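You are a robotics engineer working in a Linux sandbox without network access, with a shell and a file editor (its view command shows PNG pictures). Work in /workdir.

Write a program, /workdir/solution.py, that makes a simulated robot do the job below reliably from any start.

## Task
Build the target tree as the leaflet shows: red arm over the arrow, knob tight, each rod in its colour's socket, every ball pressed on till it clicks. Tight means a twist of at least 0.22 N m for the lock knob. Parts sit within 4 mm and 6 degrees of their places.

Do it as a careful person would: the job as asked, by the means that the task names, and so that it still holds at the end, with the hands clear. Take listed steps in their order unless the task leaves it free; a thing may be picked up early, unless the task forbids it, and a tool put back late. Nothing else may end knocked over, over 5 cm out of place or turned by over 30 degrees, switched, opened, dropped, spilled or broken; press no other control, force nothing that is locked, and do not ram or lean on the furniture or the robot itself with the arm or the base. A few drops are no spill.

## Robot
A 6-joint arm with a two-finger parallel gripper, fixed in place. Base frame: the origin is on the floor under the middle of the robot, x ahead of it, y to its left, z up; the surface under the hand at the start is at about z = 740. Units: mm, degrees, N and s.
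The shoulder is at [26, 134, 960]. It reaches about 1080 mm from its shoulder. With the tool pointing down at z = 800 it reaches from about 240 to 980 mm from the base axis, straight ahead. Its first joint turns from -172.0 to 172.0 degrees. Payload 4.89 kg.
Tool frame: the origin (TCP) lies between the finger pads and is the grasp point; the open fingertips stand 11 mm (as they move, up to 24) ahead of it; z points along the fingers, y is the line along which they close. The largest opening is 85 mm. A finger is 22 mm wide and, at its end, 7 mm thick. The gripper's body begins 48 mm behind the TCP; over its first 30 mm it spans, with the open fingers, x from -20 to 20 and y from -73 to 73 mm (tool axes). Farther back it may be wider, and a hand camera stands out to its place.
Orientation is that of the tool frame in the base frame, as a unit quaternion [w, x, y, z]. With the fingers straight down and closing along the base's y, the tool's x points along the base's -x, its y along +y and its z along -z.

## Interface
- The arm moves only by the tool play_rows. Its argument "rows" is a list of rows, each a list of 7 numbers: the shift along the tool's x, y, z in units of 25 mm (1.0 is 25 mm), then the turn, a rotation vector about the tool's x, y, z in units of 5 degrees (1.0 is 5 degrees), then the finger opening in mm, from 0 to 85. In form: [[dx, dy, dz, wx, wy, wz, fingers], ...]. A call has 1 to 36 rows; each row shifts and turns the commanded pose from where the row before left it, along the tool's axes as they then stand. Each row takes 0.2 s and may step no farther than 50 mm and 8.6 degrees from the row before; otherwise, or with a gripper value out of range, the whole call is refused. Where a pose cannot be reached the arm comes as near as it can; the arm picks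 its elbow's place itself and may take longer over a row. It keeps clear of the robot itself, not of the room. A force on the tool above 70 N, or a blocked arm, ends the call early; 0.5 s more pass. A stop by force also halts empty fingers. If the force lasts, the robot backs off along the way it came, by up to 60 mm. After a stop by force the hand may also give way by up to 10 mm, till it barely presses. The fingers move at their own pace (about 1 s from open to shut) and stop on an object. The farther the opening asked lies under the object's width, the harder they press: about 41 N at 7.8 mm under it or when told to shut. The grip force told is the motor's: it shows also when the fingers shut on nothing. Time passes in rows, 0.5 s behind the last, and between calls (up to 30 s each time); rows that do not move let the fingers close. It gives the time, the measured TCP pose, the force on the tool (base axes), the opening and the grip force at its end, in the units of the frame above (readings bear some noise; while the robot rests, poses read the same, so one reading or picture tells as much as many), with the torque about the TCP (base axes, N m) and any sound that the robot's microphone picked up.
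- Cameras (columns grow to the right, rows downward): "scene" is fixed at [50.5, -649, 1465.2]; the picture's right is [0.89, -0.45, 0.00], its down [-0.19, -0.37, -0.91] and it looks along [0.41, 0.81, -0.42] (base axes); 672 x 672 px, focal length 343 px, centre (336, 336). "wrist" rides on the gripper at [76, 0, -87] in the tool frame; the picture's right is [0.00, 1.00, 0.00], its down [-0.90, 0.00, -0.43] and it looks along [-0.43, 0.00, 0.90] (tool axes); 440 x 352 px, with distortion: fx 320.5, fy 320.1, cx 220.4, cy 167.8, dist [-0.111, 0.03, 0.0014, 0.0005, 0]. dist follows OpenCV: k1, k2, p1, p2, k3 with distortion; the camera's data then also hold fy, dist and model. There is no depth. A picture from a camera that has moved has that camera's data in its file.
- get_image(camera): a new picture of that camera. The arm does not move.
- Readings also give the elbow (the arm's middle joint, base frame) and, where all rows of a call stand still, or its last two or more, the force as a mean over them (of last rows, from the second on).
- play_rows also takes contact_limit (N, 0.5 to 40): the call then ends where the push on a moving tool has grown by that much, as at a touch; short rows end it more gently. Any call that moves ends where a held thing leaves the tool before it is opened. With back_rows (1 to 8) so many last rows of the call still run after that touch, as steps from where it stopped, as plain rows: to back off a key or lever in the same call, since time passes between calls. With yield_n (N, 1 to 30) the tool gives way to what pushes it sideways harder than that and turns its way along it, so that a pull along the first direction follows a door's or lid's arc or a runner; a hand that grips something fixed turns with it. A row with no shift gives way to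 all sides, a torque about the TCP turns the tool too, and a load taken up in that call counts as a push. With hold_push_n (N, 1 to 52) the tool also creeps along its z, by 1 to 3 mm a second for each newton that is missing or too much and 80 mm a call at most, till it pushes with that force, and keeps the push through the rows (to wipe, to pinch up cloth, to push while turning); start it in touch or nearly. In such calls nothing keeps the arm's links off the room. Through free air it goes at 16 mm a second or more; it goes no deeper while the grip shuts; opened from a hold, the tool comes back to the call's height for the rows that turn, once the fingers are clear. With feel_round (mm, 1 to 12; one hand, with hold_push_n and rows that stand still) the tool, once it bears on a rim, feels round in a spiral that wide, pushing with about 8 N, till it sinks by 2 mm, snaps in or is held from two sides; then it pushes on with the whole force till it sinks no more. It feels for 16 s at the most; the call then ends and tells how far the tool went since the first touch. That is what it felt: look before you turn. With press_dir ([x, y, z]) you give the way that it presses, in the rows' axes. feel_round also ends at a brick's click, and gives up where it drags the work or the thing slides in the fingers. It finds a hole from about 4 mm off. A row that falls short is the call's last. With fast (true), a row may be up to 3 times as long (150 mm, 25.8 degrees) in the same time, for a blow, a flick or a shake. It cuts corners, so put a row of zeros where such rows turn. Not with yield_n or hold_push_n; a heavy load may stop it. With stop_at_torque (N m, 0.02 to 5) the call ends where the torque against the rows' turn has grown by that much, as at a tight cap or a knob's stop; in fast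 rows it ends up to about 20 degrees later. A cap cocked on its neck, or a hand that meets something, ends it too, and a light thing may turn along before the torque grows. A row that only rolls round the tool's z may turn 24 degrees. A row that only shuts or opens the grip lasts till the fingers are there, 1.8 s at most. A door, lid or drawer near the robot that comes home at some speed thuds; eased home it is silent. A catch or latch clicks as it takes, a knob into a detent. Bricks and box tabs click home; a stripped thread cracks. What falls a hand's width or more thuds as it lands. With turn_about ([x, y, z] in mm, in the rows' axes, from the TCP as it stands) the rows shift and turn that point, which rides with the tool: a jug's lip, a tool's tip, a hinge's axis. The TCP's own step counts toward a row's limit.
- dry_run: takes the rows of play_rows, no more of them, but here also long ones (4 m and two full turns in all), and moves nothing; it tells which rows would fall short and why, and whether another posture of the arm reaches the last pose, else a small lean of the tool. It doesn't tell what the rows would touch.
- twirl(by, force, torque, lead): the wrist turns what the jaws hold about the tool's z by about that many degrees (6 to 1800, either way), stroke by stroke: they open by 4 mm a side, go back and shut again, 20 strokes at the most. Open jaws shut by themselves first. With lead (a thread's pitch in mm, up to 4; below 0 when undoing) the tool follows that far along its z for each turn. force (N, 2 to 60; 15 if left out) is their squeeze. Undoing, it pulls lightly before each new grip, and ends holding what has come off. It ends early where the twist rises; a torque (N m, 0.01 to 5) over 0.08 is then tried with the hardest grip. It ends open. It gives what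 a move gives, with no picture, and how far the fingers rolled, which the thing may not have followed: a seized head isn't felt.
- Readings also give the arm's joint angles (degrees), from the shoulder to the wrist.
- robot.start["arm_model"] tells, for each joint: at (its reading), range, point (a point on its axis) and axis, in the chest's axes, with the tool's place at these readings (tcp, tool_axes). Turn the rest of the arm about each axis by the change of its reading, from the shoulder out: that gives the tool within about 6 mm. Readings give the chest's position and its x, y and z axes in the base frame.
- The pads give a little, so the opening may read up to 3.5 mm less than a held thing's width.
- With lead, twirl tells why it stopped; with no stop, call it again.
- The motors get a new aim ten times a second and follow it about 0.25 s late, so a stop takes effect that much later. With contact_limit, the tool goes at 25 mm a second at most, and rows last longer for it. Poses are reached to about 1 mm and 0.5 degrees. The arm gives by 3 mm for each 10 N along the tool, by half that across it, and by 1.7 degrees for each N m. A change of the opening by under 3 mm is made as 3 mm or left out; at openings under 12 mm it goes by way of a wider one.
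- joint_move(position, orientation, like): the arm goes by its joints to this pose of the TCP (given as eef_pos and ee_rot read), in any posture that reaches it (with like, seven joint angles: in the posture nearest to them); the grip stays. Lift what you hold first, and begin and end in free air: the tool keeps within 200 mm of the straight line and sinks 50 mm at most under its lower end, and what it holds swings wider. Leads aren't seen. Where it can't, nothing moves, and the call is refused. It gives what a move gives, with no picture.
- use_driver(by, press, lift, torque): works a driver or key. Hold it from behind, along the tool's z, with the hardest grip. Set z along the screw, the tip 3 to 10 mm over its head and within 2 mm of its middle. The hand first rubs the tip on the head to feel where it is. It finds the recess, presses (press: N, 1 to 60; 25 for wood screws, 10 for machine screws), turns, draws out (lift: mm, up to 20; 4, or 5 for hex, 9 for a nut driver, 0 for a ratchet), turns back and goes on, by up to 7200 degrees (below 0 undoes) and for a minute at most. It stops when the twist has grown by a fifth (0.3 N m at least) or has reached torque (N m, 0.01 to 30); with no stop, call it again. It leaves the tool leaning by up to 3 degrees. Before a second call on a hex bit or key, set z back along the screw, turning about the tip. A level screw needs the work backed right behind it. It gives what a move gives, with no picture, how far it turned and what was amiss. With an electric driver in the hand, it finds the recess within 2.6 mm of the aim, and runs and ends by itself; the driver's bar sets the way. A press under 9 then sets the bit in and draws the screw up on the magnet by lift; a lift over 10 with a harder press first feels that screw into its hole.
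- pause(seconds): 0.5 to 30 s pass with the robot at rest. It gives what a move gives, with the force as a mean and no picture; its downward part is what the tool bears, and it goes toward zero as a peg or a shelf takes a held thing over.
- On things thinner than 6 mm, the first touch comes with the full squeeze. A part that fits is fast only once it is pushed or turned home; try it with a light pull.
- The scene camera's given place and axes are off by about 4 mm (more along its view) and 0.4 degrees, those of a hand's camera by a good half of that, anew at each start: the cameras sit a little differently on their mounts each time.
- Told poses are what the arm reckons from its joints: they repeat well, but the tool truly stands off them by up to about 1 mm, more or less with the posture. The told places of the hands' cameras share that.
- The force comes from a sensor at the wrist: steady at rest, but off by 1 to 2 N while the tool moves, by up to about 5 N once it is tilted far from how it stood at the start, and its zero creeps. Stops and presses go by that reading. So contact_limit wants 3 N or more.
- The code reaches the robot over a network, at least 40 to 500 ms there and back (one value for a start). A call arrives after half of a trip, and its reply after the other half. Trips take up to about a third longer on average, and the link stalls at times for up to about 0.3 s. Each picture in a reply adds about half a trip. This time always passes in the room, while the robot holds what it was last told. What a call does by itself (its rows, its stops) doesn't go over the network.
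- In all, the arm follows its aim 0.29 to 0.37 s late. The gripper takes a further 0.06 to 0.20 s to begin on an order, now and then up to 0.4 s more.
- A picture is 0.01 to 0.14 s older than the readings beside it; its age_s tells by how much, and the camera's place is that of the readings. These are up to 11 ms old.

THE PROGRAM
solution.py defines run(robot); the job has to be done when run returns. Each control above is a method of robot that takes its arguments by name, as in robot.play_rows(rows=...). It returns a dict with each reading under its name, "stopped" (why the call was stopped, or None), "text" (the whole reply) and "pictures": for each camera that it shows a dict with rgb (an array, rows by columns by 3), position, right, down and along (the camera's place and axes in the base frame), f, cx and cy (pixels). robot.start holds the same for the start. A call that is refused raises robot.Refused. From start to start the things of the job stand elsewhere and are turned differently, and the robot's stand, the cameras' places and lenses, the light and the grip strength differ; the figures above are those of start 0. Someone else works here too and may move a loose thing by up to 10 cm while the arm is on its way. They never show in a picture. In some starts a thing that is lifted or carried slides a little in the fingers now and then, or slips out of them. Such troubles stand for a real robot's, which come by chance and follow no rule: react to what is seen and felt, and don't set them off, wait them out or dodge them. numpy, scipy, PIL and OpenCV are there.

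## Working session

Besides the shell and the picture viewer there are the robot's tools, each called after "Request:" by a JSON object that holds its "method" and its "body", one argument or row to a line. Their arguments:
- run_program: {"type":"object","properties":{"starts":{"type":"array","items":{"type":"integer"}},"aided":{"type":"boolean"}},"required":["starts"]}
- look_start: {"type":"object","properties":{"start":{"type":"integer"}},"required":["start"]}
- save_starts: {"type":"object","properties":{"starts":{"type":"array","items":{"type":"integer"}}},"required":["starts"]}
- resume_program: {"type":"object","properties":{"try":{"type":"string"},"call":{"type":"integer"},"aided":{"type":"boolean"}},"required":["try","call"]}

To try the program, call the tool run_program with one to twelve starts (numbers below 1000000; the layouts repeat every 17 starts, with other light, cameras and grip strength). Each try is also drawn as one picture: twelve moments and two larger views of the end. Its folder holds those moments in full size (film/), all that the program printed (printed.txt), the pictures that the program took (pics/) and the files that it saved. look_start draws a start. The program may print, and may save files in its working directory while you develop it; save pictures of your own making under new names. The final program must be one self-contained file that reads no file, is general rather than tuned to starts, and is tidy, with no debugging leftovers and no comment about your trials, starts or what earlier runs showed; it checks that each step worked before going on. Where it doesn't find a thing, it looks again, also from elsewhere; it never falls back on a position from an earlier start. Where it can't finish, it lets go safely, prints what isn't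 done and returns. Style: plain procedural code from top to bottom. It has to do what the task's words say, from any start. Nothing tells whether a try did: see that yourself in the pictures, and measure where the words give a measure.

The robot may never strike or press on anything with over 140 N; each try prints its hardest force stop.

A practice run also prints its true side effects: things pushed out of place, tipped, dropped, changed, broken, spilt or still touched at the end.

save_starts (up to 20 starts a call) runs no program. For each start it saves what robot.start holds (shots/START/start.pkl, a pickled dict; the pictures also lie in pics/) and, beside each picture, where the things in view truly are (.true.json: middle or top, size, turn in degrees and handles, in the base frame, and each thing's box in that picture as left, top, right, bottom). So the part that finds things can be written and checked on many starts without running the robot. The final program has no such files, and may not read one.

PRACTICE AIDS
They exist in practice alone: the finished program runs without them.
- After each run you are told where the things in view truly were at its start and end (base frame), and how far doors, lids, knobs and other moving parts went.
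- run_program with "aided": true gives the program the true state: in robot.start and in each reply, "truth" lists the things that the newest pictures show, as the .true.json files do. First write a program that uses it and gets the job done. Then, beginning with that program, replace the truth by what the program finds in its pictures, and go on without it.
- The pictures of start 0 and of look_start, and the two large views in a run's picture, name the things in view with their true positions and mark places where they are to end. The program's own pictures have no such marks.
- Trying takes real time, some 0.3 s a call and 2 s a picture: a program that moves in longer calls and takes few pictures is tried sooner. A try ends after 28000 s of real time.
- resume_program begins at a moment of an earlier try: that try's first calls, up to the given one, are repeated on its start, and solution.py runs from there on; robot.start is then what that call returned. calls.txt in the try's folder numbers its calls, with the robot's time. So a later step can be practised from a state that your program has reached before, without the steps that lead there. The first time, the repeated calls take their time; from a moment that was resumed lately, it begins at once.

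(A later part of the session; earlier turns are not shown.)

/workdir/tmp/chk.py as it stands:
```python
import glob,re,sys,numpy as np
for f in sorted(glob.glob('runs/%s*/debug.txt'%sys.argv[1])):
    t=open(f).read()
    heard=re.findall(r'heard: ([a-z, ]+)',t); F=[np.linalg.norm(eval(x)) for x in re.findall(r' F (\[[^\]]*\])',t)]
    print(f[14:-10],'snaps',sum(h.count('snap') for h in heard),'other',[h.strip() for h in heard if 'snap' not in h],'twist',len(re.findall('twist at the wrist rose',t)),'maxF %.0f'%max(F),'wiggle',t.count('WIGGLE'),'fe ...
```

Request:
{"method": "run_program", "body": {
  "starts": [129,130,131,132,133,134,135,136,137,138,139,140]
}}

```text
start 129: the program ran to its end; ended at 1526 s after 576 calls; force stops 0; side effects: none; picture: runs/030_start129/film.png
truly, at the start (base frame, mm): target tree foot middle [539.0, 332.0, 784.0], turned 134.0 degrees; five-arm hub middle [456.0, 524.0, 757.0], turned 151.0 degrees; red target rod middle [808.0, 330.0, 778.0], turned -41.0 degrees; blue target rod middle [910.0, 241.0, 800.0], turned -41.0 degrees; yellow target rod middle [774.0, 360.0, 785.0], turned -41.0 degrees; green target rod middle [842.0, 301.0, 808.0], turned -41.0 degrees; orange target rod middle [876.0, 271.0, 793.0], turned -41.0 degrees; lock knob middle [547.0, 463.0, 764.0], turned 22.0 degrees; target ball middle [749.0, 41.0, 756.0], turned 109.0 degrees; target ball middle [873.0, 106.0, 756.0], turned -19.0 degrees; target ball middle [1011.0, 229.0, 756.0], turned 48.0 degrees; target ball middle [607.0, 267.0, 756.0], turned 18.0 degrees; target ball middle [646.0, 293.0, 756.0], turned -43.0 degrees; large target ball middle [671.0, 381.0, 761.0], turned -53.0 degrees; ball holder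 middle [728.0, 191.0, 745.0], turned -45.0 degrees; rod holder middle [842.0, 301.0, 752.0], turned -41.0 degrees
truly, at the end (base frame, mm): target tree foot middle [539.0, 333.0, 784.0], turned 134.0 degrees; five-arm hub middle [542.0, 336.0, 802.0], turned 133.0 degrees; red target rod middle [580.0, 371.0, 827.0], turned -29.0 degrees; blue target rod middle [510.0, 394.0, 846.0], turned 5.0 degrees; yellow target rod middle [479.0, 326.0, 833.0], turned -26.0 degrees; green target rod middle [525.0, 263.0, 853.0], turned -40.0 degrees; orange target rod middle [595.0, 302.0, 840.0], turned -46.0 degrees; lock knob middle [539.0, 333.0, 841.0], turned 114.0 degrees; target ball middle [518.0, 228.0, 916.0], turned -19.0 degrees; target ball middle [619.0, 289.0, 890.0], turned -18.0 degrees; target ball middle [497.0, 423.0, 903.0], turned 70.0 degrees; target ball middle [595.0, 385.0, 864.0], turned -48.0 degrees; target ball middle [455.0, 323.0, 877.0], turned 152.0 degrees; large target ball middle [539.0, 333.0, 878.0], turned -38.0 degrees; ball holder middle [728.0, 191.0, 745.0], turned -45.0 degrees; rod holder middle [842.0, 301.0, 752.0], turned -41.0 degrees
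the large ball is not where it was seen
the ball for the orange rod slipped out of the fingers
the hand touched something on its way to the ball for the green rod
the hand touched something on its way to the ball for the green rod
the ball for the green rod slipped out of the fingers
the ball for the green rod did not find its seat
the ball for the green rod slipped out of the fingers
built 13 of 13; sim 1526 s, real 1653 s, calls 576

start 130: the program ran to its end; ended at 772 s after 333 calls; force stops 0; side effects: none; picture: runs/030_start130/film.png
truly, at the start (base frame, mm): target tree foot middle [543.0, 376.0, 784.0], turned 82.0 degrees; five-arm hub middle [416.0, 502.0, 757.0], turned -26.0 degrees; red target rod middle [818.0, 278.0, 778.0], turned -42.0 degrees; blue target rod middle [918.0, 188.0, 800.0], turned -42.0 degrees; yellow target rod middle [785.0, 308.0, 785.0], turned -42.0 degrees; green target rod middle [852.0, 248.0, 808.0], turned -42.0 degrees; orange target rod middle [885.0, 218.0, 793.0], turned -42.0 degrees; lock knob middle [531.0, 533.0, 764.0], turned 92.0 degrees; target ball middle [717.0, 377.0, 756.0], turned -134.0 degrees; target ball middle [610.0, 149.0, 756.0], turned 68.0 degrees; target ball middle [743.0, 47.0, 756.0], turned -52.0 degrees; target ball middle [876.0, 330.0, 756.0], turned 62.0 degrees; target ball middle [980.0, 404.0, 756.0], turned -105.0 degrees; large target ball middle [620.0, 273.0, 761.0], turned -56.0 degrees; ball holder middle [728.0, 191.0, 745.0], turned -45.0 degrees
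truly, at the end (base frame, mm): target tree foot middle [543.0, 376.0, 784.0], turned 82.0 degrees; five-arm hub middle [548.0, 376.0, 802.0], turned 81.0 degrees; red target rod middle [599.0, 367.0, 827.0], turned -41.0 degrees; blue target rod middle [573.0, 437.0, 846.0], turned -1.0 degrees; yellow target rod middle [500.0, 419.0, 833.0], turned 1.0 degrees; green target rod middle [480.0, 343.0, 853.0], turned -35.0 degrees; orange target rod middle [553.0, 313.0, 840.0], turned -39.0 degrees; lock knob middle [543.0, 376.0, 841.0], turned 174.0 degrees; target ball middle [483.0, 436.0, 877.0], turned -129.0 degrees; target ball middle [619.0, 364.0, 864.0], turned 79.0 degrees; target ball middle [587.0, 465.0, 903.0], turned -18.0 degrees; target ball middle [557.0, 286.0, 890.0], turned 49.0 degrees; target ball middle [449.0, 327.0, 916.0], turned -169.0 degrees; large target ball middle [543.0, 376.0, 878.0], turned -45.0 degrees; ball holder middle [728.0, 191.0, 745.0], turned -45.0 degrees; target tree leaflet middle [734.0, 663.0, 873.0], turned -53.0 degrees
the ball for the green rod is not where it was seen
built 13 of 13; sim 772 s, real 930 s, calls 333

start 131: the program ran to its end; ended at 1072 s after 421 calls; force stops 0; side effects: none; picture: runs/030_start131/film.png
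truly, at the start (base frame, mm): target tree foot middle [615.0, 466.0, 784.0], turned 62.0 degrees; five-arm hub middle [456.0, 380.0, 757.0], turned -89.0 degrees; red target rod middle [774.0, 329.0, 778.0], turned -45.0 degrees; blue target rod middle [870.0, 234.0, 800.0], turned -45.0 degrees; yellow target rod middle [742.0, 361.0, 785.0], turned -45.0 degrees; green target rod middle [806.0, 297.0, 808.0], turned -45.0 degrees; orange target rod middle [838.0, 265.0, 793.0], turned -45.0 degrees; lock knob middle [514.0, 275.0, 764.0], turned -32.0 degrees; target ball middle [787.0, 89.0, 756.0], turned -107.0 degrees; target ball middle [766.0, 253.0, 756.0], turned -142.0 degrees; target ball middle [812.0, 178.0, 756.0], turned -90.0 degrees; target ball middle [683.0, 112.0, 756.0], turned -127.0 degrees; target ball middle [578.0, 215.0, 756.0], turned -175.0 degrees; large target ball middle [949.0, 251.0, 761.0], turned 12.0 degrees
truly, at the end (base frame, mm): target tree foot middle [615.0, 465.0, 784.0], turned 62.0 degrees; five-arm hub middle [620.0, 463.0, 802.0], turned 62.0 degrees; red target rod middle [665.0, 439.0, 827.0], turned -46.0 degrees; blue target rod middle [664.0, 512.0, 846.0], turned 25.0 degrees; yellow target rod middle [590.0, 520.0, 833.0], turned 4.0 degrees; green target rod middle [545.0, 456.0, 853.0], turned -25.0 degrees; orange target rod middle [604.0, 403.0, 840.0], turned -31.0 degrees; lock knob middle [615.0, 465.0, 841.0], turned -103.0 degrees; target ball middle [687.0, 534.0, 903.0], turned -61.0 degrees; target ball middle [510.0, 452.0, 916.0], turned -141.0 degrees; target ball middle [599.0, 375.0, 890.0], turned -66.0 degrees; target ball middle [579.0, 542.0, 877.0], turned -104.0 degrees; target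 ball middle [684.0, 429.0, 864.0], turned -171.0 degrees; large target ball middle [615.0, 465.0, 878.0], turned -6.0 degrees; target tree leaflet middle [836.0, 611.0, 873.0], turned -57.0 degrees; rod holder middle [806.0, 297.0, 752.0], turned -45.0 degrees
the lock knob slipped out of the fingers
built 13 of 13; sim 1072 s, real 1162 s, calls 421

start 132: the program ran to its end; ended at 723 s after 295 calls; force stops 0; side effects: none; picture: runs/030_start132/film.png
truly, at the start (base frame, mm): target tree foot middle [493.0, 399.0, 784.0], turned -139.0 degrees; five-arm hub middle [377.0, 564.0, 757.0], turned 121.0 degrees; blue target rod middle [895.0, 214.0, 800.0], turned -47.0 degrees; yellow target rod middle [771.0, 345.0, 785.0], turned -47.0 degrees; green target rod middle [833.0, 280.0, 808.0], turned -47.0 degrees; orange target rod middle [864.0, 247.0, 793.0], turned -47.0 degrees; lock knob middle [561.0, 575.0, 764.0], turned 107.0 degrees; target ball middle [556.0, 496.0, 756.0], turned 97.0 degrees; target ball middle [877.0, 89.0, 756.0], turned -38.0 degrees; target ball middle [928.0, 74.0, 756.0], turned -44.0 degrees; target ball middle [692.0, 313.0, 756.0], turned 71.0 degrees; target ball middle [729.0, 38.0, 756.0], turned 14.0 degrees; large target ball middle [629.0, 338.0, 761.0], turned -150.0 degrees
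truly, at the end (base frame, mm): target tree foot middle [493.0, 399.0, 784.0], turned -139.0 degrees; five-arm hub middle [490.0, 403.0, 802.0], turned -140.0 degrees; red target rod middle [457.0, 442.0, 827.0], turned -1.0 degrees; blue target rod middle [431.0, 373.0, 846.0], turned -37.0 degrees; yellow target rod middle [498.0, 339.0, 833.0], turned -30.0 degrees; green target rod middle [563.0, 382.0, 853.0], turned -39.0 degrees; orange target rod middle [527.0, 453.0, 840.0], turned -21.0 degrees; lock knob middle [493.0, 399.0, 841.0], turned 176.0 degrees; target ball middle [443.0, 458.0, 864.0], turned -156.0 degrees; target ball middle [542.0, 477.0, 890.0], turned -1.0 degrees; target ball middle [402.0, 361.0, 903.0], turned -20.0 degrees; target ball middle [500.0, 315.0, 877.0], turned 8.0 degrees; target ball middle [597.0, 374.0, 916.0], turned 44.0 degrees; large target ball middle [493.0, 399.0, 878.0], turned -136.0 degrees; target tree leaflet middle [797.0, 592.0, 873.0], turned -38.0 degrees; ball holder middle [728.0, 191.0, 745.0], turned -45.0 degrees
built 13 of 13; sim 723 s, real 877 s, calls 295

start 133: the program ran to its end; ended at 766 s after 314 calls; force stops 0; side effects: none; picture: runs/030_start133/film.png
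truly, at the start (base frame, mm): target tree foot middle [619.0, 513.0, 784.0], turned 64.0 degrees; five-arm hub middle [392.0, 585.0, 757.0], turned 21.0 degrees; blue target rod middle [956.0, 186.0, 800.0], turned -50.0 degrees; yellow target rod middle [840.0, 324.0, 785.0], turned -50.0 degrees; green target rod middle [898.0, 255.0, 808.0], turned -50.0 degrees; orange target rod middle [927.0, 221.0, 793.0], turned -50.0 degrees; lock knob middle [647.0, 371.0, 764.0], turned -20.0 degrees; target ball middle [697.0, 152.0, 756.0], turned 35.0 degrees; target ball middle [771.0, 340.0, 756.0], turned 80.0 degrees; target ball middle [685.0, 415.0, 756.0], turned -28.0 degrees; target ball middle [688.0, 300.0, 756.0], turned -48.0 degrees; target ball middle [514.0, 432.0, 756.0], turned 123.0 degrees; large target ball middle [1042.0, 303.0, 761.0], turned -66.0 degrees
truly, at the end (base frame, mm): target tree foot middle [619.0, 513.0, 784.0], turned 64.0 degrees; five-arm hub middle [623.0, 511.0, 802.0], turned 63.0 degrees; red target rod middle [669.0, 487.0, 827.0], turned -52.0 degrees; blue target rod middle [666.0, 561.0, 846.0], turned 26.0 degrees; yellow target rod middle [591.0, 566.0, 833.0], turned -7.0 degrees; green target rod middle [548.0, 501.0, 853.0], turned -16.0 degrees; orange target rod middle [609.0, 450.0, 840.0], turned -30.0 degrees; lock knob middle [619.0, 513.0, 841.0], turned 88.0 degrees; target ball middle [513.0, 496.0, 916.0], turned 68.0 degrees; target ball middle [604.0, 422.0, 890.0], turned 78.0 degrees; target ball middle [688.0, 584.0, 903.0], turned -62.0 degrees; target ball middle [579.0, 587.0, 877.0], turned -11.0 degrees; target ball middle [688.0, 478.0, 864.0], turned 112.0 degrees; large target ball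 middle [619.0, 513.0, 878.0], turned -29.0 degrees; target tree leaflet middle [896.0, 635.0, 873.0], turned -55.0 degrees
built 13 of 13; sim 766 s, real 956 s, calls 314

start 134: the program ran to its end; ended at 794 s after 313 calls; force stops 0; side effects: none; picture: runs/030_start134/film.png
truly, at the start (base frame, mm): target tree foot middle [687.0, 422.0, 784.0], turned 78.0 degrees; five-arm hub middle [451.0, 411.0, 757.0], turned -102.0 degrees; red target rod middle [812.0, 254.0, 778.0], turned -45.0 degrees; blue target rod middle [907.0, 158.0, 800.0], turned -45.0 degrees; yellow target rod middle [781.0, 286.0, 785.0], turned -45.0 degrees; green target rod middle [844.0, 222.0, 808.0], turned -45.0 degrees; orange target rod middle [875.0, 190.0, 793.0], turned -45.0 degrees; lock knob middle [495.0, 524.0, 764.0], turned 116.0 degrees; target ball middle [950.0, 336.0, 756.0], turned -16.0 degrees; target ball middle [589.0, 188.0, 756.0], turned 61.0 degrees; target ball middle [579.0, 277.0, 756.0], turned 58.0 degrees; target ball middle [876.0, 372.0, 756.0], turned -74.0 degrees; target ball middle [830.0, 13.0, 756.0], turned -86.0 degrees; large target ball middle [779.0, 41.0, 761.0], turned 19.0 degrees; ball holder middle [689.0, 186.0, 745.0], turned -43.0 degrees
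truly, at the end (base frame, mm): target tree foot middle [687.0, 422.0, 784.0], turned 78.0 degrees; five-arm hub middle [692.0, 422.0, 802.0], turned 78.0 degrees; red target rod middle [743.0, 410.0, 827.0], turned -18.0 degrees; blue target rod middle [721.0, 481.0, 846.0], turned 15.0 degrees; yellow target rod middle [648.0, 467.0, 833.0], turned -7.0 degrees; green target rod middle [622.0, 394.0, 853.0], turned -35.0 degrees; orange target rod middle [694.0, 359.0, 840.0], turned -36.0 degrees; lock knob middle [687.0, 422.0, 841.0], turned -171.0 degrees; target ball middle [737.0, 509.0, 903.0], turned -17.0 degrees; target ball middle [632.0, 486.0, 877.0], turned 66.0 degrees; target ball middle [763.0, 406.0, 864.0], turned 75.0 degrees; target ball middle [697.0, 331.0, 890.0], turned -80.0 degrees; target ball middle [590.0, 380.0, 916.0], turned -52.0 degrees; large target ball middle [687.0, 422.0, 878.0], turned 57.0 degrees; target tree leaflet middle [792.0, 650.0, 873.0], turned -46.0 degrees; ball holder middle [689.0, 186.0, 745.0], turned -43.0 degrees
built 13 of 13; sim 794 s, real 970 s, calls 313

start 135: the program ran to its end; ended at 795 s after 331 calls; force stops 0; side effects: none; picture: runs/030_start135/film.png
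truly, at the start (base frame, mm): target tree foot middle [389.0, 409.0, 784.0], turned -59.0 degrees; five-arm hub middle [445.0, 568.0, 757.0], turned -143.0 degrees; red target rod middle [707.0, 312.0, 778.0], turned -40.0 degrees; blue target rod middle [810.0, 225.0, 800.0], turned -40.0 degrees; yellow target rod middle [673.0, 341.0, 785.0], turned -40.0 degrees; green target rod middle [742.0, 283.0, 808.0], turned -40.0 degrees; orange target rod middle [776.0, 254.0, 793.0], turned -40.0 degrees; lock knob middle [561.0, 394.0, 764.0], turned 1.0 degrees; target ball middle [589.0, 470.0, 756.0], turned -130.0 degrees; target ball middle [728.0, 79.0, 756.0], turned 152.0 degrees; target ball middle [491.0, 307.0, 756.0], turned 89.0 degrees; target ball middle [773.0, 372.0, 756.0], turned -177.0 degrees; target ball middle [556.0, 279.0, 756.0], turned 144.0 degrees; large target ball middle [709.0, 462.0, 761.0], turned -113.0 degrees; ball holder middle [658.0, 191.0, 745.0], turned -45.0 degrees; rod holder middle [742.0, 283.0, 752.0], turned -40.0 degrees
truly, at the end (base frame, mm): target tree foot middle [389.0, 409.0, 784.0], turned -59.0 degrees; five-arm hub middle [385.0, 407.0, 802.0], turned -59.0 degrees; red target rod middle [341.0, 381.0, 827.0], turned 6.0 degrees; blue target rod middle [404.0, 344.0, 846.0], turned -14.0 degrees; yellow target rod middle [449.0, 404.0, 833.0], turned -31.0 degrees; green target rod middle [417.0, 475.0, 853.0], turned -3.0 degrees; orange target rod middle [341.0, 452.0, 840.0], turned 3.0 degrees; lock knob middle [389.0, 409.0, 841.0], turned 104.0 degrees; target ball middle [323.0, 370.0, 864.0], turned 97.0 degrees; target ball middle [431.0, 508.0, 916.0], turned -155.0 degrees; target ball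 middle [473.0, 402.0, 877.0], turned 75.0 degrees; target ball middle [411.0, 313.0, 903.0], turned 171.0 degrees; target ball middle [320.0, 470.0, 890.0], turned -168.0 degrees; large target ball middle [389.0, 409.0, 878.0], turned -103.0 degrees
the ball for the blue rod is not where it was seen
built 13 of 13; sim 795 s, real 944 s, calls 331

start 136: the program ran to its end; ended at 884 s after 381 calls; force stops 0; side effects: none; picture: runs/030_start136/film.png
truly, at the start (base frame, mm): target tree foot middle [517.0, 455.0, 784.0], turned -67.0 degrees; five-arm hub middle [351.0, 617.0, 757.0], turned -168.0 degrees; red target rod middle [775.0, 421.0, 778.0], turned -37.0 degrees; blue target rod middle [883.0, 340.0, 800.0], turned -37.0 degrees; yellow target rod middle [739.0, 448.0, 785.0], turned -37.0 degrees; green target rod middle [811.0, 394.0, 808.0], turned -37.0 degrees; orange target rod middle [847.0, 367.0, 793.0], turned -37.0 degrees; lock knob middle [448.0, 691.0, 764.0], turned -125.0 degrees; target ball middle [845.0, 185.0, 756.0], turned 155.0 degrees; target ball middle [656.0, 402.0, 756.0], turned -158.0 degrees; target ball middle [891.0, 441.0, 756.0], turned 113.0 degrees; target ball middle [640.0, 200.0, 756.0], turned 88.0 degrees; target ball middle [592.0, 326.0, 756.0], turned -22.0 degrees; large target ball middle [553.0, 283.0, 761.0], turned -30.0 degrees; ball holder middle [728.0, 262.0, 745.0], turned -45.0 degrees; rod holder middle [811.0, 394.0, 752.0], turned -37.0 degrees
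truly, at the end (base frame, mm): target tree foot middle [517.0, 455.0, 784.0], turned -67.0 degrees; five-arm hub middle [513.0, 453.0, 802.0], turned -67.0 degrees; red target rod middle [465.0, 433.0, 827.0], turned -26.0 degrees; blue target rod middle [522.0, 387.0, 846.0], turned -2.0 degrees; yellow target rod middle [576.0, 441.0, 833.0], turned -21.0 degrees; green target rod middle [554.0, 515.0, 853.0], turned -18.0 degrees; orange target rod middle [476.0, 503.0, 840.0], turned 31.0 degrees; lock knob middle [517.0, 455.0, 841.0], turned -57.0 degrees; target ball middle [524.0, 356.0, 903.0], turned 171.0 degrees; target ball middle [599.0, 435.0, 877.0], turned -158.0 degrees; target ball middle [573.0, 545.0, 916.0], turned 96.0 degrees; target ball middle [457.0, 524.0, 890.0], turned 129.0 degrees; target ball middle [446.0, 425.0, 864.0], turned -13.0 degrees; large target ball middle [517.0, 455.0, 878.0], turned -7.0 degrees; target tree leaflet middle [774.0, 694.0, 873.0], turned -50.0 degrees; ball holder middle [728.0, 262.0, 745.0], turned -45.0 degrees
the orange rod slipped out of the fingers
built 13 of 13; sim 884 s, real 1029 s, calls 381

start 137: the program ran to its end; ended at 798 s after 306 calls; force stops 0; side effects: none; picture: runs/030_start137/film.png
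truly, at the start (base frame, mm): target tree foot middle [609.0, 506.0, 784.0], turned -100.0 degrees; five-arm hub middle [413.0, 726.0, 757.0], turned -32.0 degrees; red target rod middle [807.0, 372.0, 778.0], turned -41.0 degrees; blue target rod middle [908.0, 282.0, 800.0], turned -41.0 degrees; yellow target rod middle [773.0, 401.0, 785.0], turned -41.0 degrees; green target rod middle [841.0, 342.0, 808.0], turned -41.0 degrees; orange target rod middle [874.0, 312.0, 793.0], turned -41.0 degrees; lock knob middle [320.0, 542.0, 764.0], turned 108.0 degrees; target ball middle [814.0, 118.0, 756.0], turned 175.0 degrees; target ball middle [678.0, 183.0, 756.0], turned 61.0 degrees; target ball middle [558.0, 320.0, 756.0], turned 73.0 degrees; target ball middle [487.0, 349.0, 756.0], turned -101.0 degrees; target ball middle [588.0, 360.0, 756.0], turned -120.0 degrees; large target ball middle [673.0, 386.0, 761.0], turned -44.0 degrees
truly, at the end (base frame, mm): target tree foot middle [609.0, 506.0, 784.0], turned -100.0 degrees; five-arm hub middle [604.0, 507.0, 802.0], turned -99.0 degrees; red target rod middle [553.0, 515.0, 827.0], turned -10.0 degrees; blue target rod middle [578.0, 446.0, 846.0], turned -7.0 degrees; yellow target rod middle [651.0, 463.0, 833.0], turned -28.0 degrees; green target rod middle [673.0, 538.0, 853.0], turned -24.0 degrees; orange target rod middle [599.0, 569.0, 840.0], turned -11.0 degrees; lock knob middle [609.0, 506.0, 841.0], turned 175.0 degrees; target ball middle [704.0, 554.0, 916.0], turned -159.0 degrees; target ball middle [563.0, 418.0, 903.0], turned 86.0 degrees; target ball middle [668.0, 446.0, 877.0], turned 67.0 degrees; target ball middle [533.0, 519.0, 864.0], turned -81.0 degrees; target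 ball middle [595.0, 597.0, 890.0], turned -108.0 degrees; large target ball middle [609.0, 506.0, 878.0], turned -35.0 degrees; target tree leaflet middle [808.0, 610.0, 873.0], turned -47.0 degrees; ball holder middle [728.0, 262.0, 745.0], turned -45.0 degrees
[slid] orange rod [ 0.3  1.  -1.7  1.1 -0.9 -5.9]
built 13 of 13; sim 798 s, real 1003 s, calls 306

start 138: the program ran to its end; ended at 777 s after 299 calls; force stops 0; side effects: none; picture: runs/030_start138/film.png
truly, at the start (base frame, mm): target tree foot middle [525.0, 377.0, 784.0], turned 179.0 degrees; five-arm hub middle [327.0, 440.0, 757.0], turned -26.0 degrees; red target rod middle [744.0, 220.0, 778.0], turned -38.0 degrees; blue target rod middle [850.0, 137.0, 800.0], turned -38.0 degrees; yellow target rod middle [708.0, 248.0, 785.0], turned -38.0 degrees; green target rod middle [779.0, 192.0, 808.0], turned -38.0 degrees; orange target rod middle [815.0, 165.0, 793.0], turned -38.0 degrees; lock knob middle [490.0, 200.0, 764.0], turned -113.0 degrees; target ball middle [797.0, 20.0, 756.0], turned -136.0 degrees; target ball middle [460.0, 148.0, 756.0], turned -33.0 degrees; target ball middle [733.0, 35.0, 756.0], turned 121.0 degrees; target ball middle [682.0, 332.0, 756.0], turned 80.0 degrees; target ball middle [979.0, 190.0, 756.0], turned -137.0 degrees; large target ball middle [896.0, 51.0, 761.0], turned -179.0 degrees; ball holder middle [658.0, 120.0, 745.0], turned -45.0 degrees; rod holder middle [779.0, 192.0, 752.0], turned -38.0 degrees
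truly, at the end (base frame, mm): target tree foot middle [525.0, 377.0, 784.0], turned 179.0 degrees; five-arm hub middle [526.0, 382.0, 802.0], turned -180.0 degrees; red target rod middle [526.0, 434.0, 827.0], turned 0.0 degrees; blue target rod middle [461.0, 398.0, 846.0], turned -3.0 degrees; yellow target rod middle [490.0, 328.0, 833.0], turned -31.0 degrees; green target rod middle [568.0, 319.0, 853.0], turned -28.0 degrees; orange target rod middle [586.0, 397.0, 840.0], turned -8.0 degrees; lock knob middle [525.0, 377.0, 841.0], turned -1.0 degrees; target ball middle [476.0, 308.0, 877.0], turned -88.0 degrees; target ball middle [526.0, 454.0, 864.0], turned 7.0 degrees; target ball middle [613.0, 406.0, 890.0], turned 147.0 degrees; target ball middle [431.0, 408.0, 903.0], turned 73.0 degrees; target ball middle [589.0, 291.0, 916.0], turned -140.0 degrees; large target ball middle [525.0, 377.0, 878.0], turned -147.0 degrees; target tree leaflet middle [765.0, 558.0, 873.0], turned -49.0 degrees; ball holder middle [658.0, 120.0, 745.0], turned -45.0 degrees
[slid] hub [-0.2  0.4 -0.2  0.1 -0.2 -3.6]
built 13 of 13; sim 776 s, real 942 s, calls 299

start 139: the program ran to its end; ended at 741 s after 305 calls; force stops 0; side effects: none; picture: runs/030_start139/film.png
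truly, at the start (base frame, mm): target tree foot middle [522.0, 447.0, 784.0], turned 77.0 degrees; five-arm hub middle [383.0, 674.0, 757.0], turned -56.0 degrees; red target rod middle [861.0, 309.0, 778.0], turned -40.0 degrees; blue target rod middle [965.0, 223.0, 800.0], turned -40.0 degrees; yellow target rod middle [826.0, 337.0, 785.0], turned -40.0 degrees; green target rod middle [896.0, 280.0, 808.0], turned -40.0 degrees; orange target rod middle [930.0, 251.0, 793.0], turned -40.0 degrees; lock knob middle [710.0, 539.0, 764.0], turned -131.0 degrees; target ball middle [996.0, 454.0, 756.0], turned 32.0 degrees; target ball middle [632.0, 284.0, 756.0], turned -90.0 degrees; target ball middle [916.0, 92.0, 756.0], turned -5.0 degrees; target ball middle [670.0, 166.0, 756.0], turned 148.0 degrees; target ball middle [714.0, 437.0, 756.0], turned -113.0 degrees; large target ball middle [749.0, 99.0, 761.0], turned 132.0 degrees; ball holder middle [764.0, 226.0, 745.0], turned -45.0 degrees
truly, at the end (base frame, mm): target tree foot middle [522.0, 447.0, 784.0], turned 77.0 degrees; five-arm hub middle [527.0, 446.0, 802.0], turned 77.0 degrees; red target rod middle [577.0, 434.0, 827.0], turned -30.0 degrees; blue target rod middle [557.0, 505.0, 846.0], turned 8.0 degrees; yellow target rod middle [483.0, 492.0, 833.0], turned 0.0 degrees; green target rod middle [457.0, 419.0, 853.0], turned -17.0 degrees; orange target rod middle [527.0, 383.0, 840.0], turned -21.0 degrees; lock knob middle [522.0, 447.0, 841.0], turned -28.0 degrees; target ball middle [573.0, 532.0, 903.0], turned 11.0 degrees; target ball middle [467.0, 511.0, 877.0], turned -47.0 degrees; target ball middle [424.0, 405.0, 916.0], turned 28.0 degrees; target ball middle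 [530.0, 355.0, 890.0], turned 157.0 degrees; target ball middle [597.0, 430.0, 864.0], turned -122.0 degrees; large target ball middle [522.0, 447.0, 878.0], turned 169.0 degrees; target tree leaflet middle [795.0, 657.0, 873.0], turned -42.0 degrees; ball holder middle [764.0, 226.0, 745.0], turned -45.0 degrees
built 13 of 13; sim 741 s, real 898 s, calls 305

start 140: the program ran to its end; ended at 725 s after 304 calls; force stops 0; side effects: none; picture: runs/030_start140/film.png
truly, at the start (base frame, mm): target tree foot middle [507.0, 320.0, 784.0], turned 52.0 degrees; five-arm hub middle [350.0, 431.0, 757.0], turned 117.0 degrees; red target rod middle [767.0, 249.0, 778.0], turned -41.0 degrees; blue target rod middle [868.0, 160.0, 800.0], turned -41.0 degrees; yellow target rod middle [733.0, 278.0, 785.0], turned -41.0 degrees; green target rod middle [800.0, 219.0, 808.0], turned -41.0 degrees; orange target rod middle [834.0, 190.0, 793.0], turned -41.0 degrees; lock knob middle [531.0, 525.0, 764.0], turned 46.0 degrees; target ball middle [925.0, 246.0, 756.0], turned -81.0 degrees; target ball middle [575.0, 445.0, 756.0], turned -113.0 degrees; target ball middle [645.0, 464.0, 756.0], turned -101.0 degrees; target ball middle [589.0, 241.0, 756.0], turned 63.0 degrees; target ball middle [1015.0, 225.0, 756.0], turned -128.0 degrees; large target ball middle [642.0, 314.0, 761.0], turned 47.0 degrees; ball holder middle [693.0, 156.0, 745.0], turned -45.0 degrees; rod holder middle [800.0, 219.0, 752.0], turned -41.0 degrees
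truly, at the end (base frame, mm): target tree foot middle [507.0, 320.0, 784.0], turned 51.0 degrees; five-arm hub middle [510.0, 317.0, 802.0], turned 53.0 degrees; red target rod middle [551.0, 286.0, 827.0], turned -48.0 degrees; blue target rod middle [562.0, 359.0, 846.0], turned -17.0 degrees; yellow target rod middle [488.0, 377.0, 833.0], turned -3.0 degrees; green target rod middle [435.0, 321.0, 853.0], turned -29.0 degrees; orange target rod middle [486.0, 260.0, 840.0], turned -33.0 degrees; lock knob middle [507.0, 320.0, 841.0], turned 115.0 degrees; target ball middle [588.0, 377.0, 903.0], turned -62.0 degrees; target ball middle [568.0, 274.0, 864.0], turned -93.0 degrees; target ball middle [481.0, 401.0, 877.0], turned -76.0 degrees; target ball middle [477.0, 233.0, 890.0], turned -80.0 degrees; target ball middle [400.0, 322.0, 916.0], turned 169.0 degrees; large target ball middle [507.0, 320.0, 878.0], turned 54.0 degrees; ball holder middle [693.0, 156.0, 745.0], turned -45.0 degrees; rod holder middle [801.0, 219.0, 752.0], turned -41.0 degrees
built 13 of 13; sim 725 s, real 892 s, calls 304
```

```bash
cd /workdir; python3 tmp/chk.py 030; n=$(grep -n "PICK ball for the green rod" runs/030_start129/debug.txt | head -1 | cut -d: -f1); sed -n "$((n-4)),\$p" runs/030_start129/debug.txt | grep -v "^  #[0-9]* travel.* o 8[45]\|SIGHTINGS\|FIND_\|PLAN_GRASP\|SURVEY\|find_all\|follow_carrier\|in_place" | cut -c1-175 | sed 's/ball for the green rod/B/' | head -120
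```

```text
129 snaps 6 other [] twist 1 maxF 27 wiggle 0 feel 3 inspect 1
130 snaps 6 other [] twist 1 maxF 27 wiggle 0 feel 0 inspect 1
131 snaps 6 other [] twist 1 maxF 26 wiggle 0 feel 0 inspect 1
132 snaps 6 other [] twist 1 maxF 20 wiggle 1 feel 0 inspect 1
133 snaps 6 other [] twist 1 maxF 19 wiggle 0 feel 1 inspect 1
134 snaps 6 other [] twist 1 maxF 19 wiggle 0 feel 0 inspect 1
135 snaps 6 other [] twist 1 maxF 26 wiggle 0 feel 0 inspect 1
136 snaps 6 other ['thud'] twist 1 maxF 27 wiggle 0 feel 0 inspect 1
137 snaps 6 other [] twist 1 maxF 26 wiggle 0 feel 0 inspect 1
138 snaps 6 other [] twist 1 maxF 28 wiggle 0 feel 0 inspect 1
139 snaps 6 other [] twist 1 maxF 28 wiggle 0 feel 0 inspect 1
140 snaps 6 other [] twist 1 maxF 19 wiggle 0 feel 0 inspect 1
    plan_grasp 0.4s None
    plan_grasp 7.0s ('lean -65 h20 bite 6 o41', 'roll -4 tilt 0', 'move')
PICK B
  #350 travel 12  t 935.7 [858.7, 215.2, 854.0] F [0.1, -1.0, -0.1] o 40.7  
    fit #351 grip B 0.80/70 [-0.  -0.2  0.   0.  -0.  -0.3] 
  #352 straight 1  t 937.5 [857.6, 215.4, 846.6] F [-0.2, -0.6, 0.3] o 40.7  
  #353 straight 4 {'contact_limit': 8} t 941.3 [858.1, 214.3, 786.3] F [0.4, -1.8, 0.9] o 40.7  stopped in row 4: CONTACT
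PRINT the hand touched something on its way to the B
  #354 straight 6 {'contact_limit': 15} t 944.0 [858.4, 214.3, 825.7] F [-0.1, -0.6, -0.5] o 40.7  
    sightings 0.4s [[859.0, 215.0, 752.0]]
    find_fallen 1.2s ('0.78', array([859.1, 215.1, 752. ]), '')
    plan_grasp 0.8s None
    plan_grasp 14.1s ('lean -72 h20 bite 6 o41', 'roll -4 tilt 0', 'move')
PICK B
  #381 travel 12  t 1018.3 [854.8, 214.0, 854.1] F [0.2, -0.7, 0.0] o 40.7  
    fit #382 grip B 0.78/76 [ 0.1  0.   0.   0.  -0.  -1.4] 
  #383 straight 1  t 1020.1 [854.7, 214.5, 846.6] F [0.0, -0.5, 0.0] o 40.7  
  #384 straight 4 {'contact_limit': 8} t 1024.0 [854.6, 214.1, 784.9] F [0.4, -0.9, 1.4] o 40.7  stopped in row 4: CONTACT
PRINT the hand touched something on its way to the B
  #385 straight 5 {'contact_limit': 15} t 1026.7 [854.2, 214.4, 824.4] F [0.4, -0.7, -0.5] o 40.7  
    sightings 0.7s [[859.0, 214.0, 756.0], [675.0, 210.0, 752.0], [778.0, 174.0, 752.0], [744.0, 140.0, 752.0], [509.0, 367.0, 752.0]]
    sightings 0.4s [[859.0, 215.0, 752.0], [782.0, 176.0, 752.0]]
    find_fallen 1.4s ('0.80', array([859. , 214.9, 752. ]), '')
    sightings 0.4s [[859.0, 215.0, 752.0]]
    find_fallen 1.4s ('0.83', array([859. , 215.1, 752. ]), '')
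    plan_grasp 0.8s None
    plan_grasp 16.3s ('lean -61 h20 bite 6 o33', 'roll -4 tilt 10', 'move')
PICK B
  #414 travel 12  t 1113.5 [871.6, 216.7, 853.3] F [-0.2, -0.6, -0.5] o 33.1  
    fit #415 grip B 0.80/70 [-0.2  0.1  0.   0.  -0.   0.4] 
  #416 straight 1  t 1115.2 [870.5, 217.9, 846.0] F [0.1, -0.6, -0.1] o 33.1  
  #417 straight 4 {'contact_limit': 8} t 1119.3 [857.5, 215.3, 769.7] F [-0.2, -1.0, 1.0] o 33.1  
    fit #418 grip B 0.75/146 [ 0.   0.   0.   0.  -0.  -1.2] 
  #419 straight 1 {'contact_limit': 8} t 1121.1 [857.4, 215.2, 769.7] F [-0.5, -0.5, 0.2] o 33.1  
  #420 set_fingers 1  t 1122.8 [857.5, 215.2, 769.6] F [0.2, -0.3, 0.4] o 24.3  mean force: [0.13, -0.33, 0.34]
  #421 straight 5 {'contact_limit': 12} t 1125.4 [864.4, 215.5, 809.4] F [0.3, -0.6, -0.1] o 24.3  
PUT_DOWN B
  #422 travel 36  t 1134.8 [599.9, 471.2, 876.1] F [0.6, -0.8, -0.3] o 24.3  
  #423 travel 33  t 1142.5 [372.5, 599.4, 796.6] F [0.6, -0.6, -0.3] o 24.3  
  #424 straight 14 {'contact_limit': 4} t 1145.7 [372.8, 599.5, 769.9] F [0.6, -1.0, 1.0] o 24.3  stopped in row 12: CONTACT
  #425 press 6 {'hold_push_n': 1.5} t 1147.9 [372.9, 599.5, 769.9] F [0.5, -1.1, 0.4] o 24.3  mean force: [0.47, -0.98, 1.4]
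  #426 set_fingers 1  t 1149.3 [372.9, 599.5, 769.9] F [0.5, -0.8, 0.1] o 35.3  mean force: [0.46, -0.85, 0.14]
  #427 straight 7  t 1151.8 [372.7, 599.2, 829.3] F [0.5, -0.8, -0.1] o 35.3  
  #428 travel 32  t 1159.4 [372.6, 584.3, 860.7] F [0.3, -1.0, -1.0] o 35.3  
  #430 travel 12  t 1163.5 [372.6, 584.1, 840.3] F [0.1, -1.1, 0.3] o 35.3  
  #432 travel 11  t 1167.4 [373.2, 584.9, 860.5] F [0.3, -1.0, -0.5] o 35.3  
    sightings 0.4s [[372.0, 591.0, 760.0]]
    find_fallen 1.3s ('0.99', array([372.3, 590.9, 760. ]), '')
    plan_grasp 0.1s ('lean 0 h20 bite 15 o41', 'roll 1 tilt 0', 'seat')
PICK B
  #434 travel 11  t 1173.0 [372.2, 591.4, 852.8] F [0.4, -1.0, 0.0] o 41.0  
    fit #435 grip B 1.00/49 [ 0.2  0.1  0.  -0.   0.   0. ] 
  #436 straight 1  t 1174.8 [372.3, 591.3, 844.6] F [-0.2, -0.6, 0.1] o 41.0  
  #437 straight 4 {'contact_limit': 8} t 1178.9 [372.9, 591.4, 766.8] F [0.1, -1.2, 0.1] o 41.0  
    fit #438 grip B 0.93/111 [-0.2 -0.  -0.  -0.   0.  -0. ] 
  #439 straight 1 {'contact_limit': 8} t 1180.7 [372.7, 591.2, 767.8] F [0.0, -0.8, 0.0] o 41.0  
  #440 set_fingers 1  t 1182.8 [372.7, 591.2, 767.9] F [0.1, -0.7, 0.0] o 23.9  mean force: [0.06, -0.89, -0.06]
  #441 straight 5 {'contact_limit': 12} t 1185.4 [372.6, 590.8, 807.2] F [-0.1, -0.6, -0.5] o 23.9  
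MOUNT B
  #442 travel 36  t 1190.8 [559.6, 581.0, 836.6] F [0.0, -0.5, -0.5] o 0.0  stopped in row 21: the held thing left the tool; the commanded pose is now the measured one
PRINT the B slipped out of the fingers
  #443 set_fingers 1  t 1192.0 [559.7, 580.9, 836.8] F [0.2, -0.1, -0.4] o 0.0  mean force: [0.02, -0.38, -0.4]
  #444 straight 6 {'contact_limit': 15} t 1194.7 [559.6, 580.7, 876.6] F [0.2, -0.4, -0.9] o 0.0  
    sightings 0.4s [[416.0, 484.0, 754.0]]
    find_fallen 1.4s ('0.82', array([416. , 483.5, 754. ]), '')
    plan_grasp 0.4s ('lean -20 h20 bite 9 o41', 'roll 3 tilt 45', 'seat')
PICK B
  #471 travel 17  t 1251.7 [471.0, 522.2, 825.8] F [0.4, -1.1, -0.1] o 41.4  
    fit #472 grip B 0.84/68 [-0.  -0.4  0.  -0.   0.   0.2] 
  #473 straight 1  t 1253.5 [465.9, 518.4, 820.3] F [0.6, -0.7, -0.3] o 41.4  
  #474 straight 4 {'contact_limit': 8} t 1257.6 [422.4, 487.1, 765.6] F [0.5, -0.7, 0.0] o 41.4  
    fit #475 grip B 0.71/140 [-0.4  0.4 -0.  -0.   0.   0.3] 
  #476 straight 1 {'contact_limit': 8} t 1259.4 [421.1, 488.5, 766.0] F [0.3, -0.8, 0.0] o 41.4  
  #477 set_fingers 1  t 1261.0 [421.0, 488.6, 766.1] F [0.6, -1.0, -0.1] o 24.3  mean force: [0.49, -0.91, 0.01]
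  #478 straight 5 {'contact_limit': 12} t 1263.6 [444.1, 504.8, 794.4] F [0.6, -1.3, -0.3] o 24.3  
MOUNT B
  #479 travel 36  t 1272.5 [497.7, 342.7, 967.6] F [-0.1, -0.7, -0.7] o 24.3  
  #480 travel 17  t 1277.0 [505.1, 204.5, 967.9] F [-0.4, -0.7, -0.3] o 24.3 seat[ 1.6 -1.3 42.3] 
    fit #481 follow_held B 0.73/66 [ 0.1  0.4  0.5 -0.1  0.   0.2] 
  #482 straight 2 {'contact_limit': 8} t 1280.5 [510.4, 218.3, 944.9] F [-0.7, -1.3, -0.1] o 24.3 seat[-0.5  0.3 14.6] 
    fit #483 follow_held B 0.78/65 [ 0.1  0.3  0.5 -0.1  0.1  0.2] 
  #484 straight 10 {'contact_limit': 4} t 1283.3 [510.9, 221.4, 939.6] F [-0.2, -1.2, 0.6] o 24.3 seat[-0.7  0.1  8.4] stopped in row 6: CONTACT
  #485 press 6 {'hold_push_n': 6} t 1285.5 [510.9, 221.5, 939.5] F [-0.6, -3.7, 4.5] o 24.3 seat[-0.7  0.2  8.3] mean force: [-0.52, -3.17, 3.98]
  #486 straight 2  t 1286.9 [510.1, 214.9, 950.8] F [0.0, -0.4, -0.6] o 24.3 seat[-0.4  0.4 21.4] 
  #487 travel 3  t 1288.8 [507.5, 203.8, 969.4] F [-0.3, 0.0, -0.5] o 24.3 seat[ 0.4 -0.4 43.1] 
    fit #488 follow_held B 0.77/66 [ 0.1  0.3  0.8 -0.   0.   0.2] 
  #489 straight 2 {'contact_limit': 8} t 1291.7 [510.2, 218.3, 944.0] F [0.0, -1.1, -0.1] o 24.3 seat[ 0.   0.  13.6] 
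    fit #490 follow_held B 0.74/66 [ 0.1  0.7  0.6 -0.1  0.   0.3] 
  #491 straight 9 {'contact_limit': 4} t 1295.1 [511.1, 221.1, 939.5] F [-0.6, -1.3, 0.8] o 24.3 seat[-0.5  0.7  8.5] stopped in row 6: CONTACT
  #492 press 6 {'hold_push_n': 6} t 1297.3 [511.1, 221.4, 939.4] F [-1.0, -3.4, 4.5] o 24.3 seat[-0.7  0.8  8.3] mean force: [-0.87, -3.02, 3.92]
  #493 press 4 {'hold_push_n': 8, 'feel_round': 3} t 1314.6 [509.5, 222.9, 939.7] F [-0.7, -4.8, 7.0] o 24.3 seat[-1.7 -1.1  8. ] mean force: [-0.85, -4.16, 6.91] | the tool w
  #494 straight 2  t 1316.0 [508.2, 216.9, 949.3] F [-0.3, -0.6, -0.5] o 24.3 seat[-1.1 -1.5 19.3] 
  #495 travel 3  t 1317.9 [507.5, 204.2, 969.9] F [0.0, -0.3, -0.7] o 24.3 seat[-0.4 -0.2 43.3] 
    fit #496 follow_held B 0.78/65 [ 0.1  0.2  0.6 -0.   0.   0.1] 
  #497 straight 2 {'contact_limit': 8} t 1320.8 [508.5, 219.4, 944.5] F [-0.2, -1.2, -0.2] o 24.3 seat[-0.3  0.  13.8] 
    fit #498 follow_held B 0.81/64 [ 0.1  0.2  0.5 -0.   0.1  0.2] 
  #499 straight 9 {'contact_limit': 4} t 1323.4 [509.6, 221.8, 939.4] F [-0.6, -1.1, 0.8] o 24.3 seat[0.3 1.  8.3] stopped in row 6: CONTACT
  #500 press 6 {'hold_push_n': 6} t 1325.7 [509.8, 221.9, 939.2] F [-0.8, -3.3, 4.5] o 24.3 seat[0.4 1.3 8.1] mean force: [-0.64, -2.96, 3.79]
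  #501 press 4 {'hold_push_n': 8, 'feel_round': 3} t 1342.9 [507.6, 223.3, 939.7] F [-1.0, -4.3, 6.1] o 24.3 seat[-0.5 -1.1  8.1] mean force: [-0.75, -4.41, 6.86] | the tool w
  #502 straight 2  t 1344.3 [505.5, 217.9, 949.4] F [-0.1, -0.9, -0.9] o 24.3 seat[-0.4 -2.3 19.3] 
PRINT the B did not find its seat
  #503 straight 5 {'contact_limit': 15} t 1347.0 [505.9, 217.8, 989.6] F [-0.3, -0.5, -0.6] o 24.3 seat[-19.8  -1.8  54.5] 
PUT_DOWN B
  #504 travel 36  t 1355.8 [457.3, 581.5, 895.1] F [-0.2, -0.9, 0.0] o 24.3  
  #505 travel 19  t 1357.8 [456.8, 581.1, 823.9] F [-0.1, -1.1, 0.1] o 0.0  stopped in row 6: the held thing left the tool; the commanded pose is now the measured one
PRINT the B slipped out of the fingers
  #506 set_fingers 1  t 1359.0 [456.9, 581.2, 823.8] F [-0.2, -0.9, 0.0] o 0.0  mean force: [-0.04, -0.94, 0.15]
  #507 straight 6 {'contact_limit': 15} t 1361.7 [456.7, 581.3, 864.3] F [0.1, -0.7, -0.5] o 0.0  
    sightings 0.9s [[358.0, 485.0, 754.0], [780.0, 173.0, 752.0], [746.0, 139.0, 752.0], [509.0, 372.0, 762.0], [516.0, 329.0, 794.0]]
    sightings 0.5s [[358.0, 485.0, 752.0]]
    find_fallen 1.5s ('0.80', array([358.2, 484.9, 752. ]), '')
    sightings 0.5s [[358.0, 485.0, 752.0]]
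    find_fallen 1.6s ('0.83', array([357.9, 484.9, 752. ]), '')
    plan_grasp 0.4s ('lean -10 h20 bite 9 o41', 'roll 0 tilt 56', 'seat')
PICK B
  #540 travel 14  t 1434.0 [414.3, 540.0, 811.5] F [1.0, -0.7, 0.0] o 40.7  
    fit #541 grip B 0.85/60 [-0.6 -0.6  0.  -0.   0.  -0.1] 
  #542 straight 1  t 1435.8 [410.5, 534.6, 807.0] F [0.9, -0.8, -0.3] o 40.7  
  #543 straight 4 {'contact_limit': 8} t 1439.9 [364.2, 490.9, 763.1] F [1.0, -1.0, -0.4] o 40.7  
    fit #544 grip B 0.82/130 [ 0.   0.2  0.  -0.   0.   0.6] 
```

```bash
cd /workdir && cp -r dev tmp/dev_ctx9 2>/dev/null; dev/build.sh final && wc -l solution.py && python3 -m py_compile solution.py && grep -n -i -E "debug|truth|trial|start [0-9]|open\(|pickle|imwrite|snap_|TODO|earlier" solution.py | head -30; cat dev/build.sh
```

```text
1547 solution.py
1547 solution.py
#!/bin/bash
cd /workdir
cat dev/p[0-9]_*.py > tmp/clean.py
if [ "$1" = final ]; then cp tmp/clean.py solution.py; else cat tmp/clean.py dev/debug.py dev/snap.py $1 > solution.py; fi
python3 -m py_compile solution.py && rm -rf __pycache__ && wc -l solution.py
```

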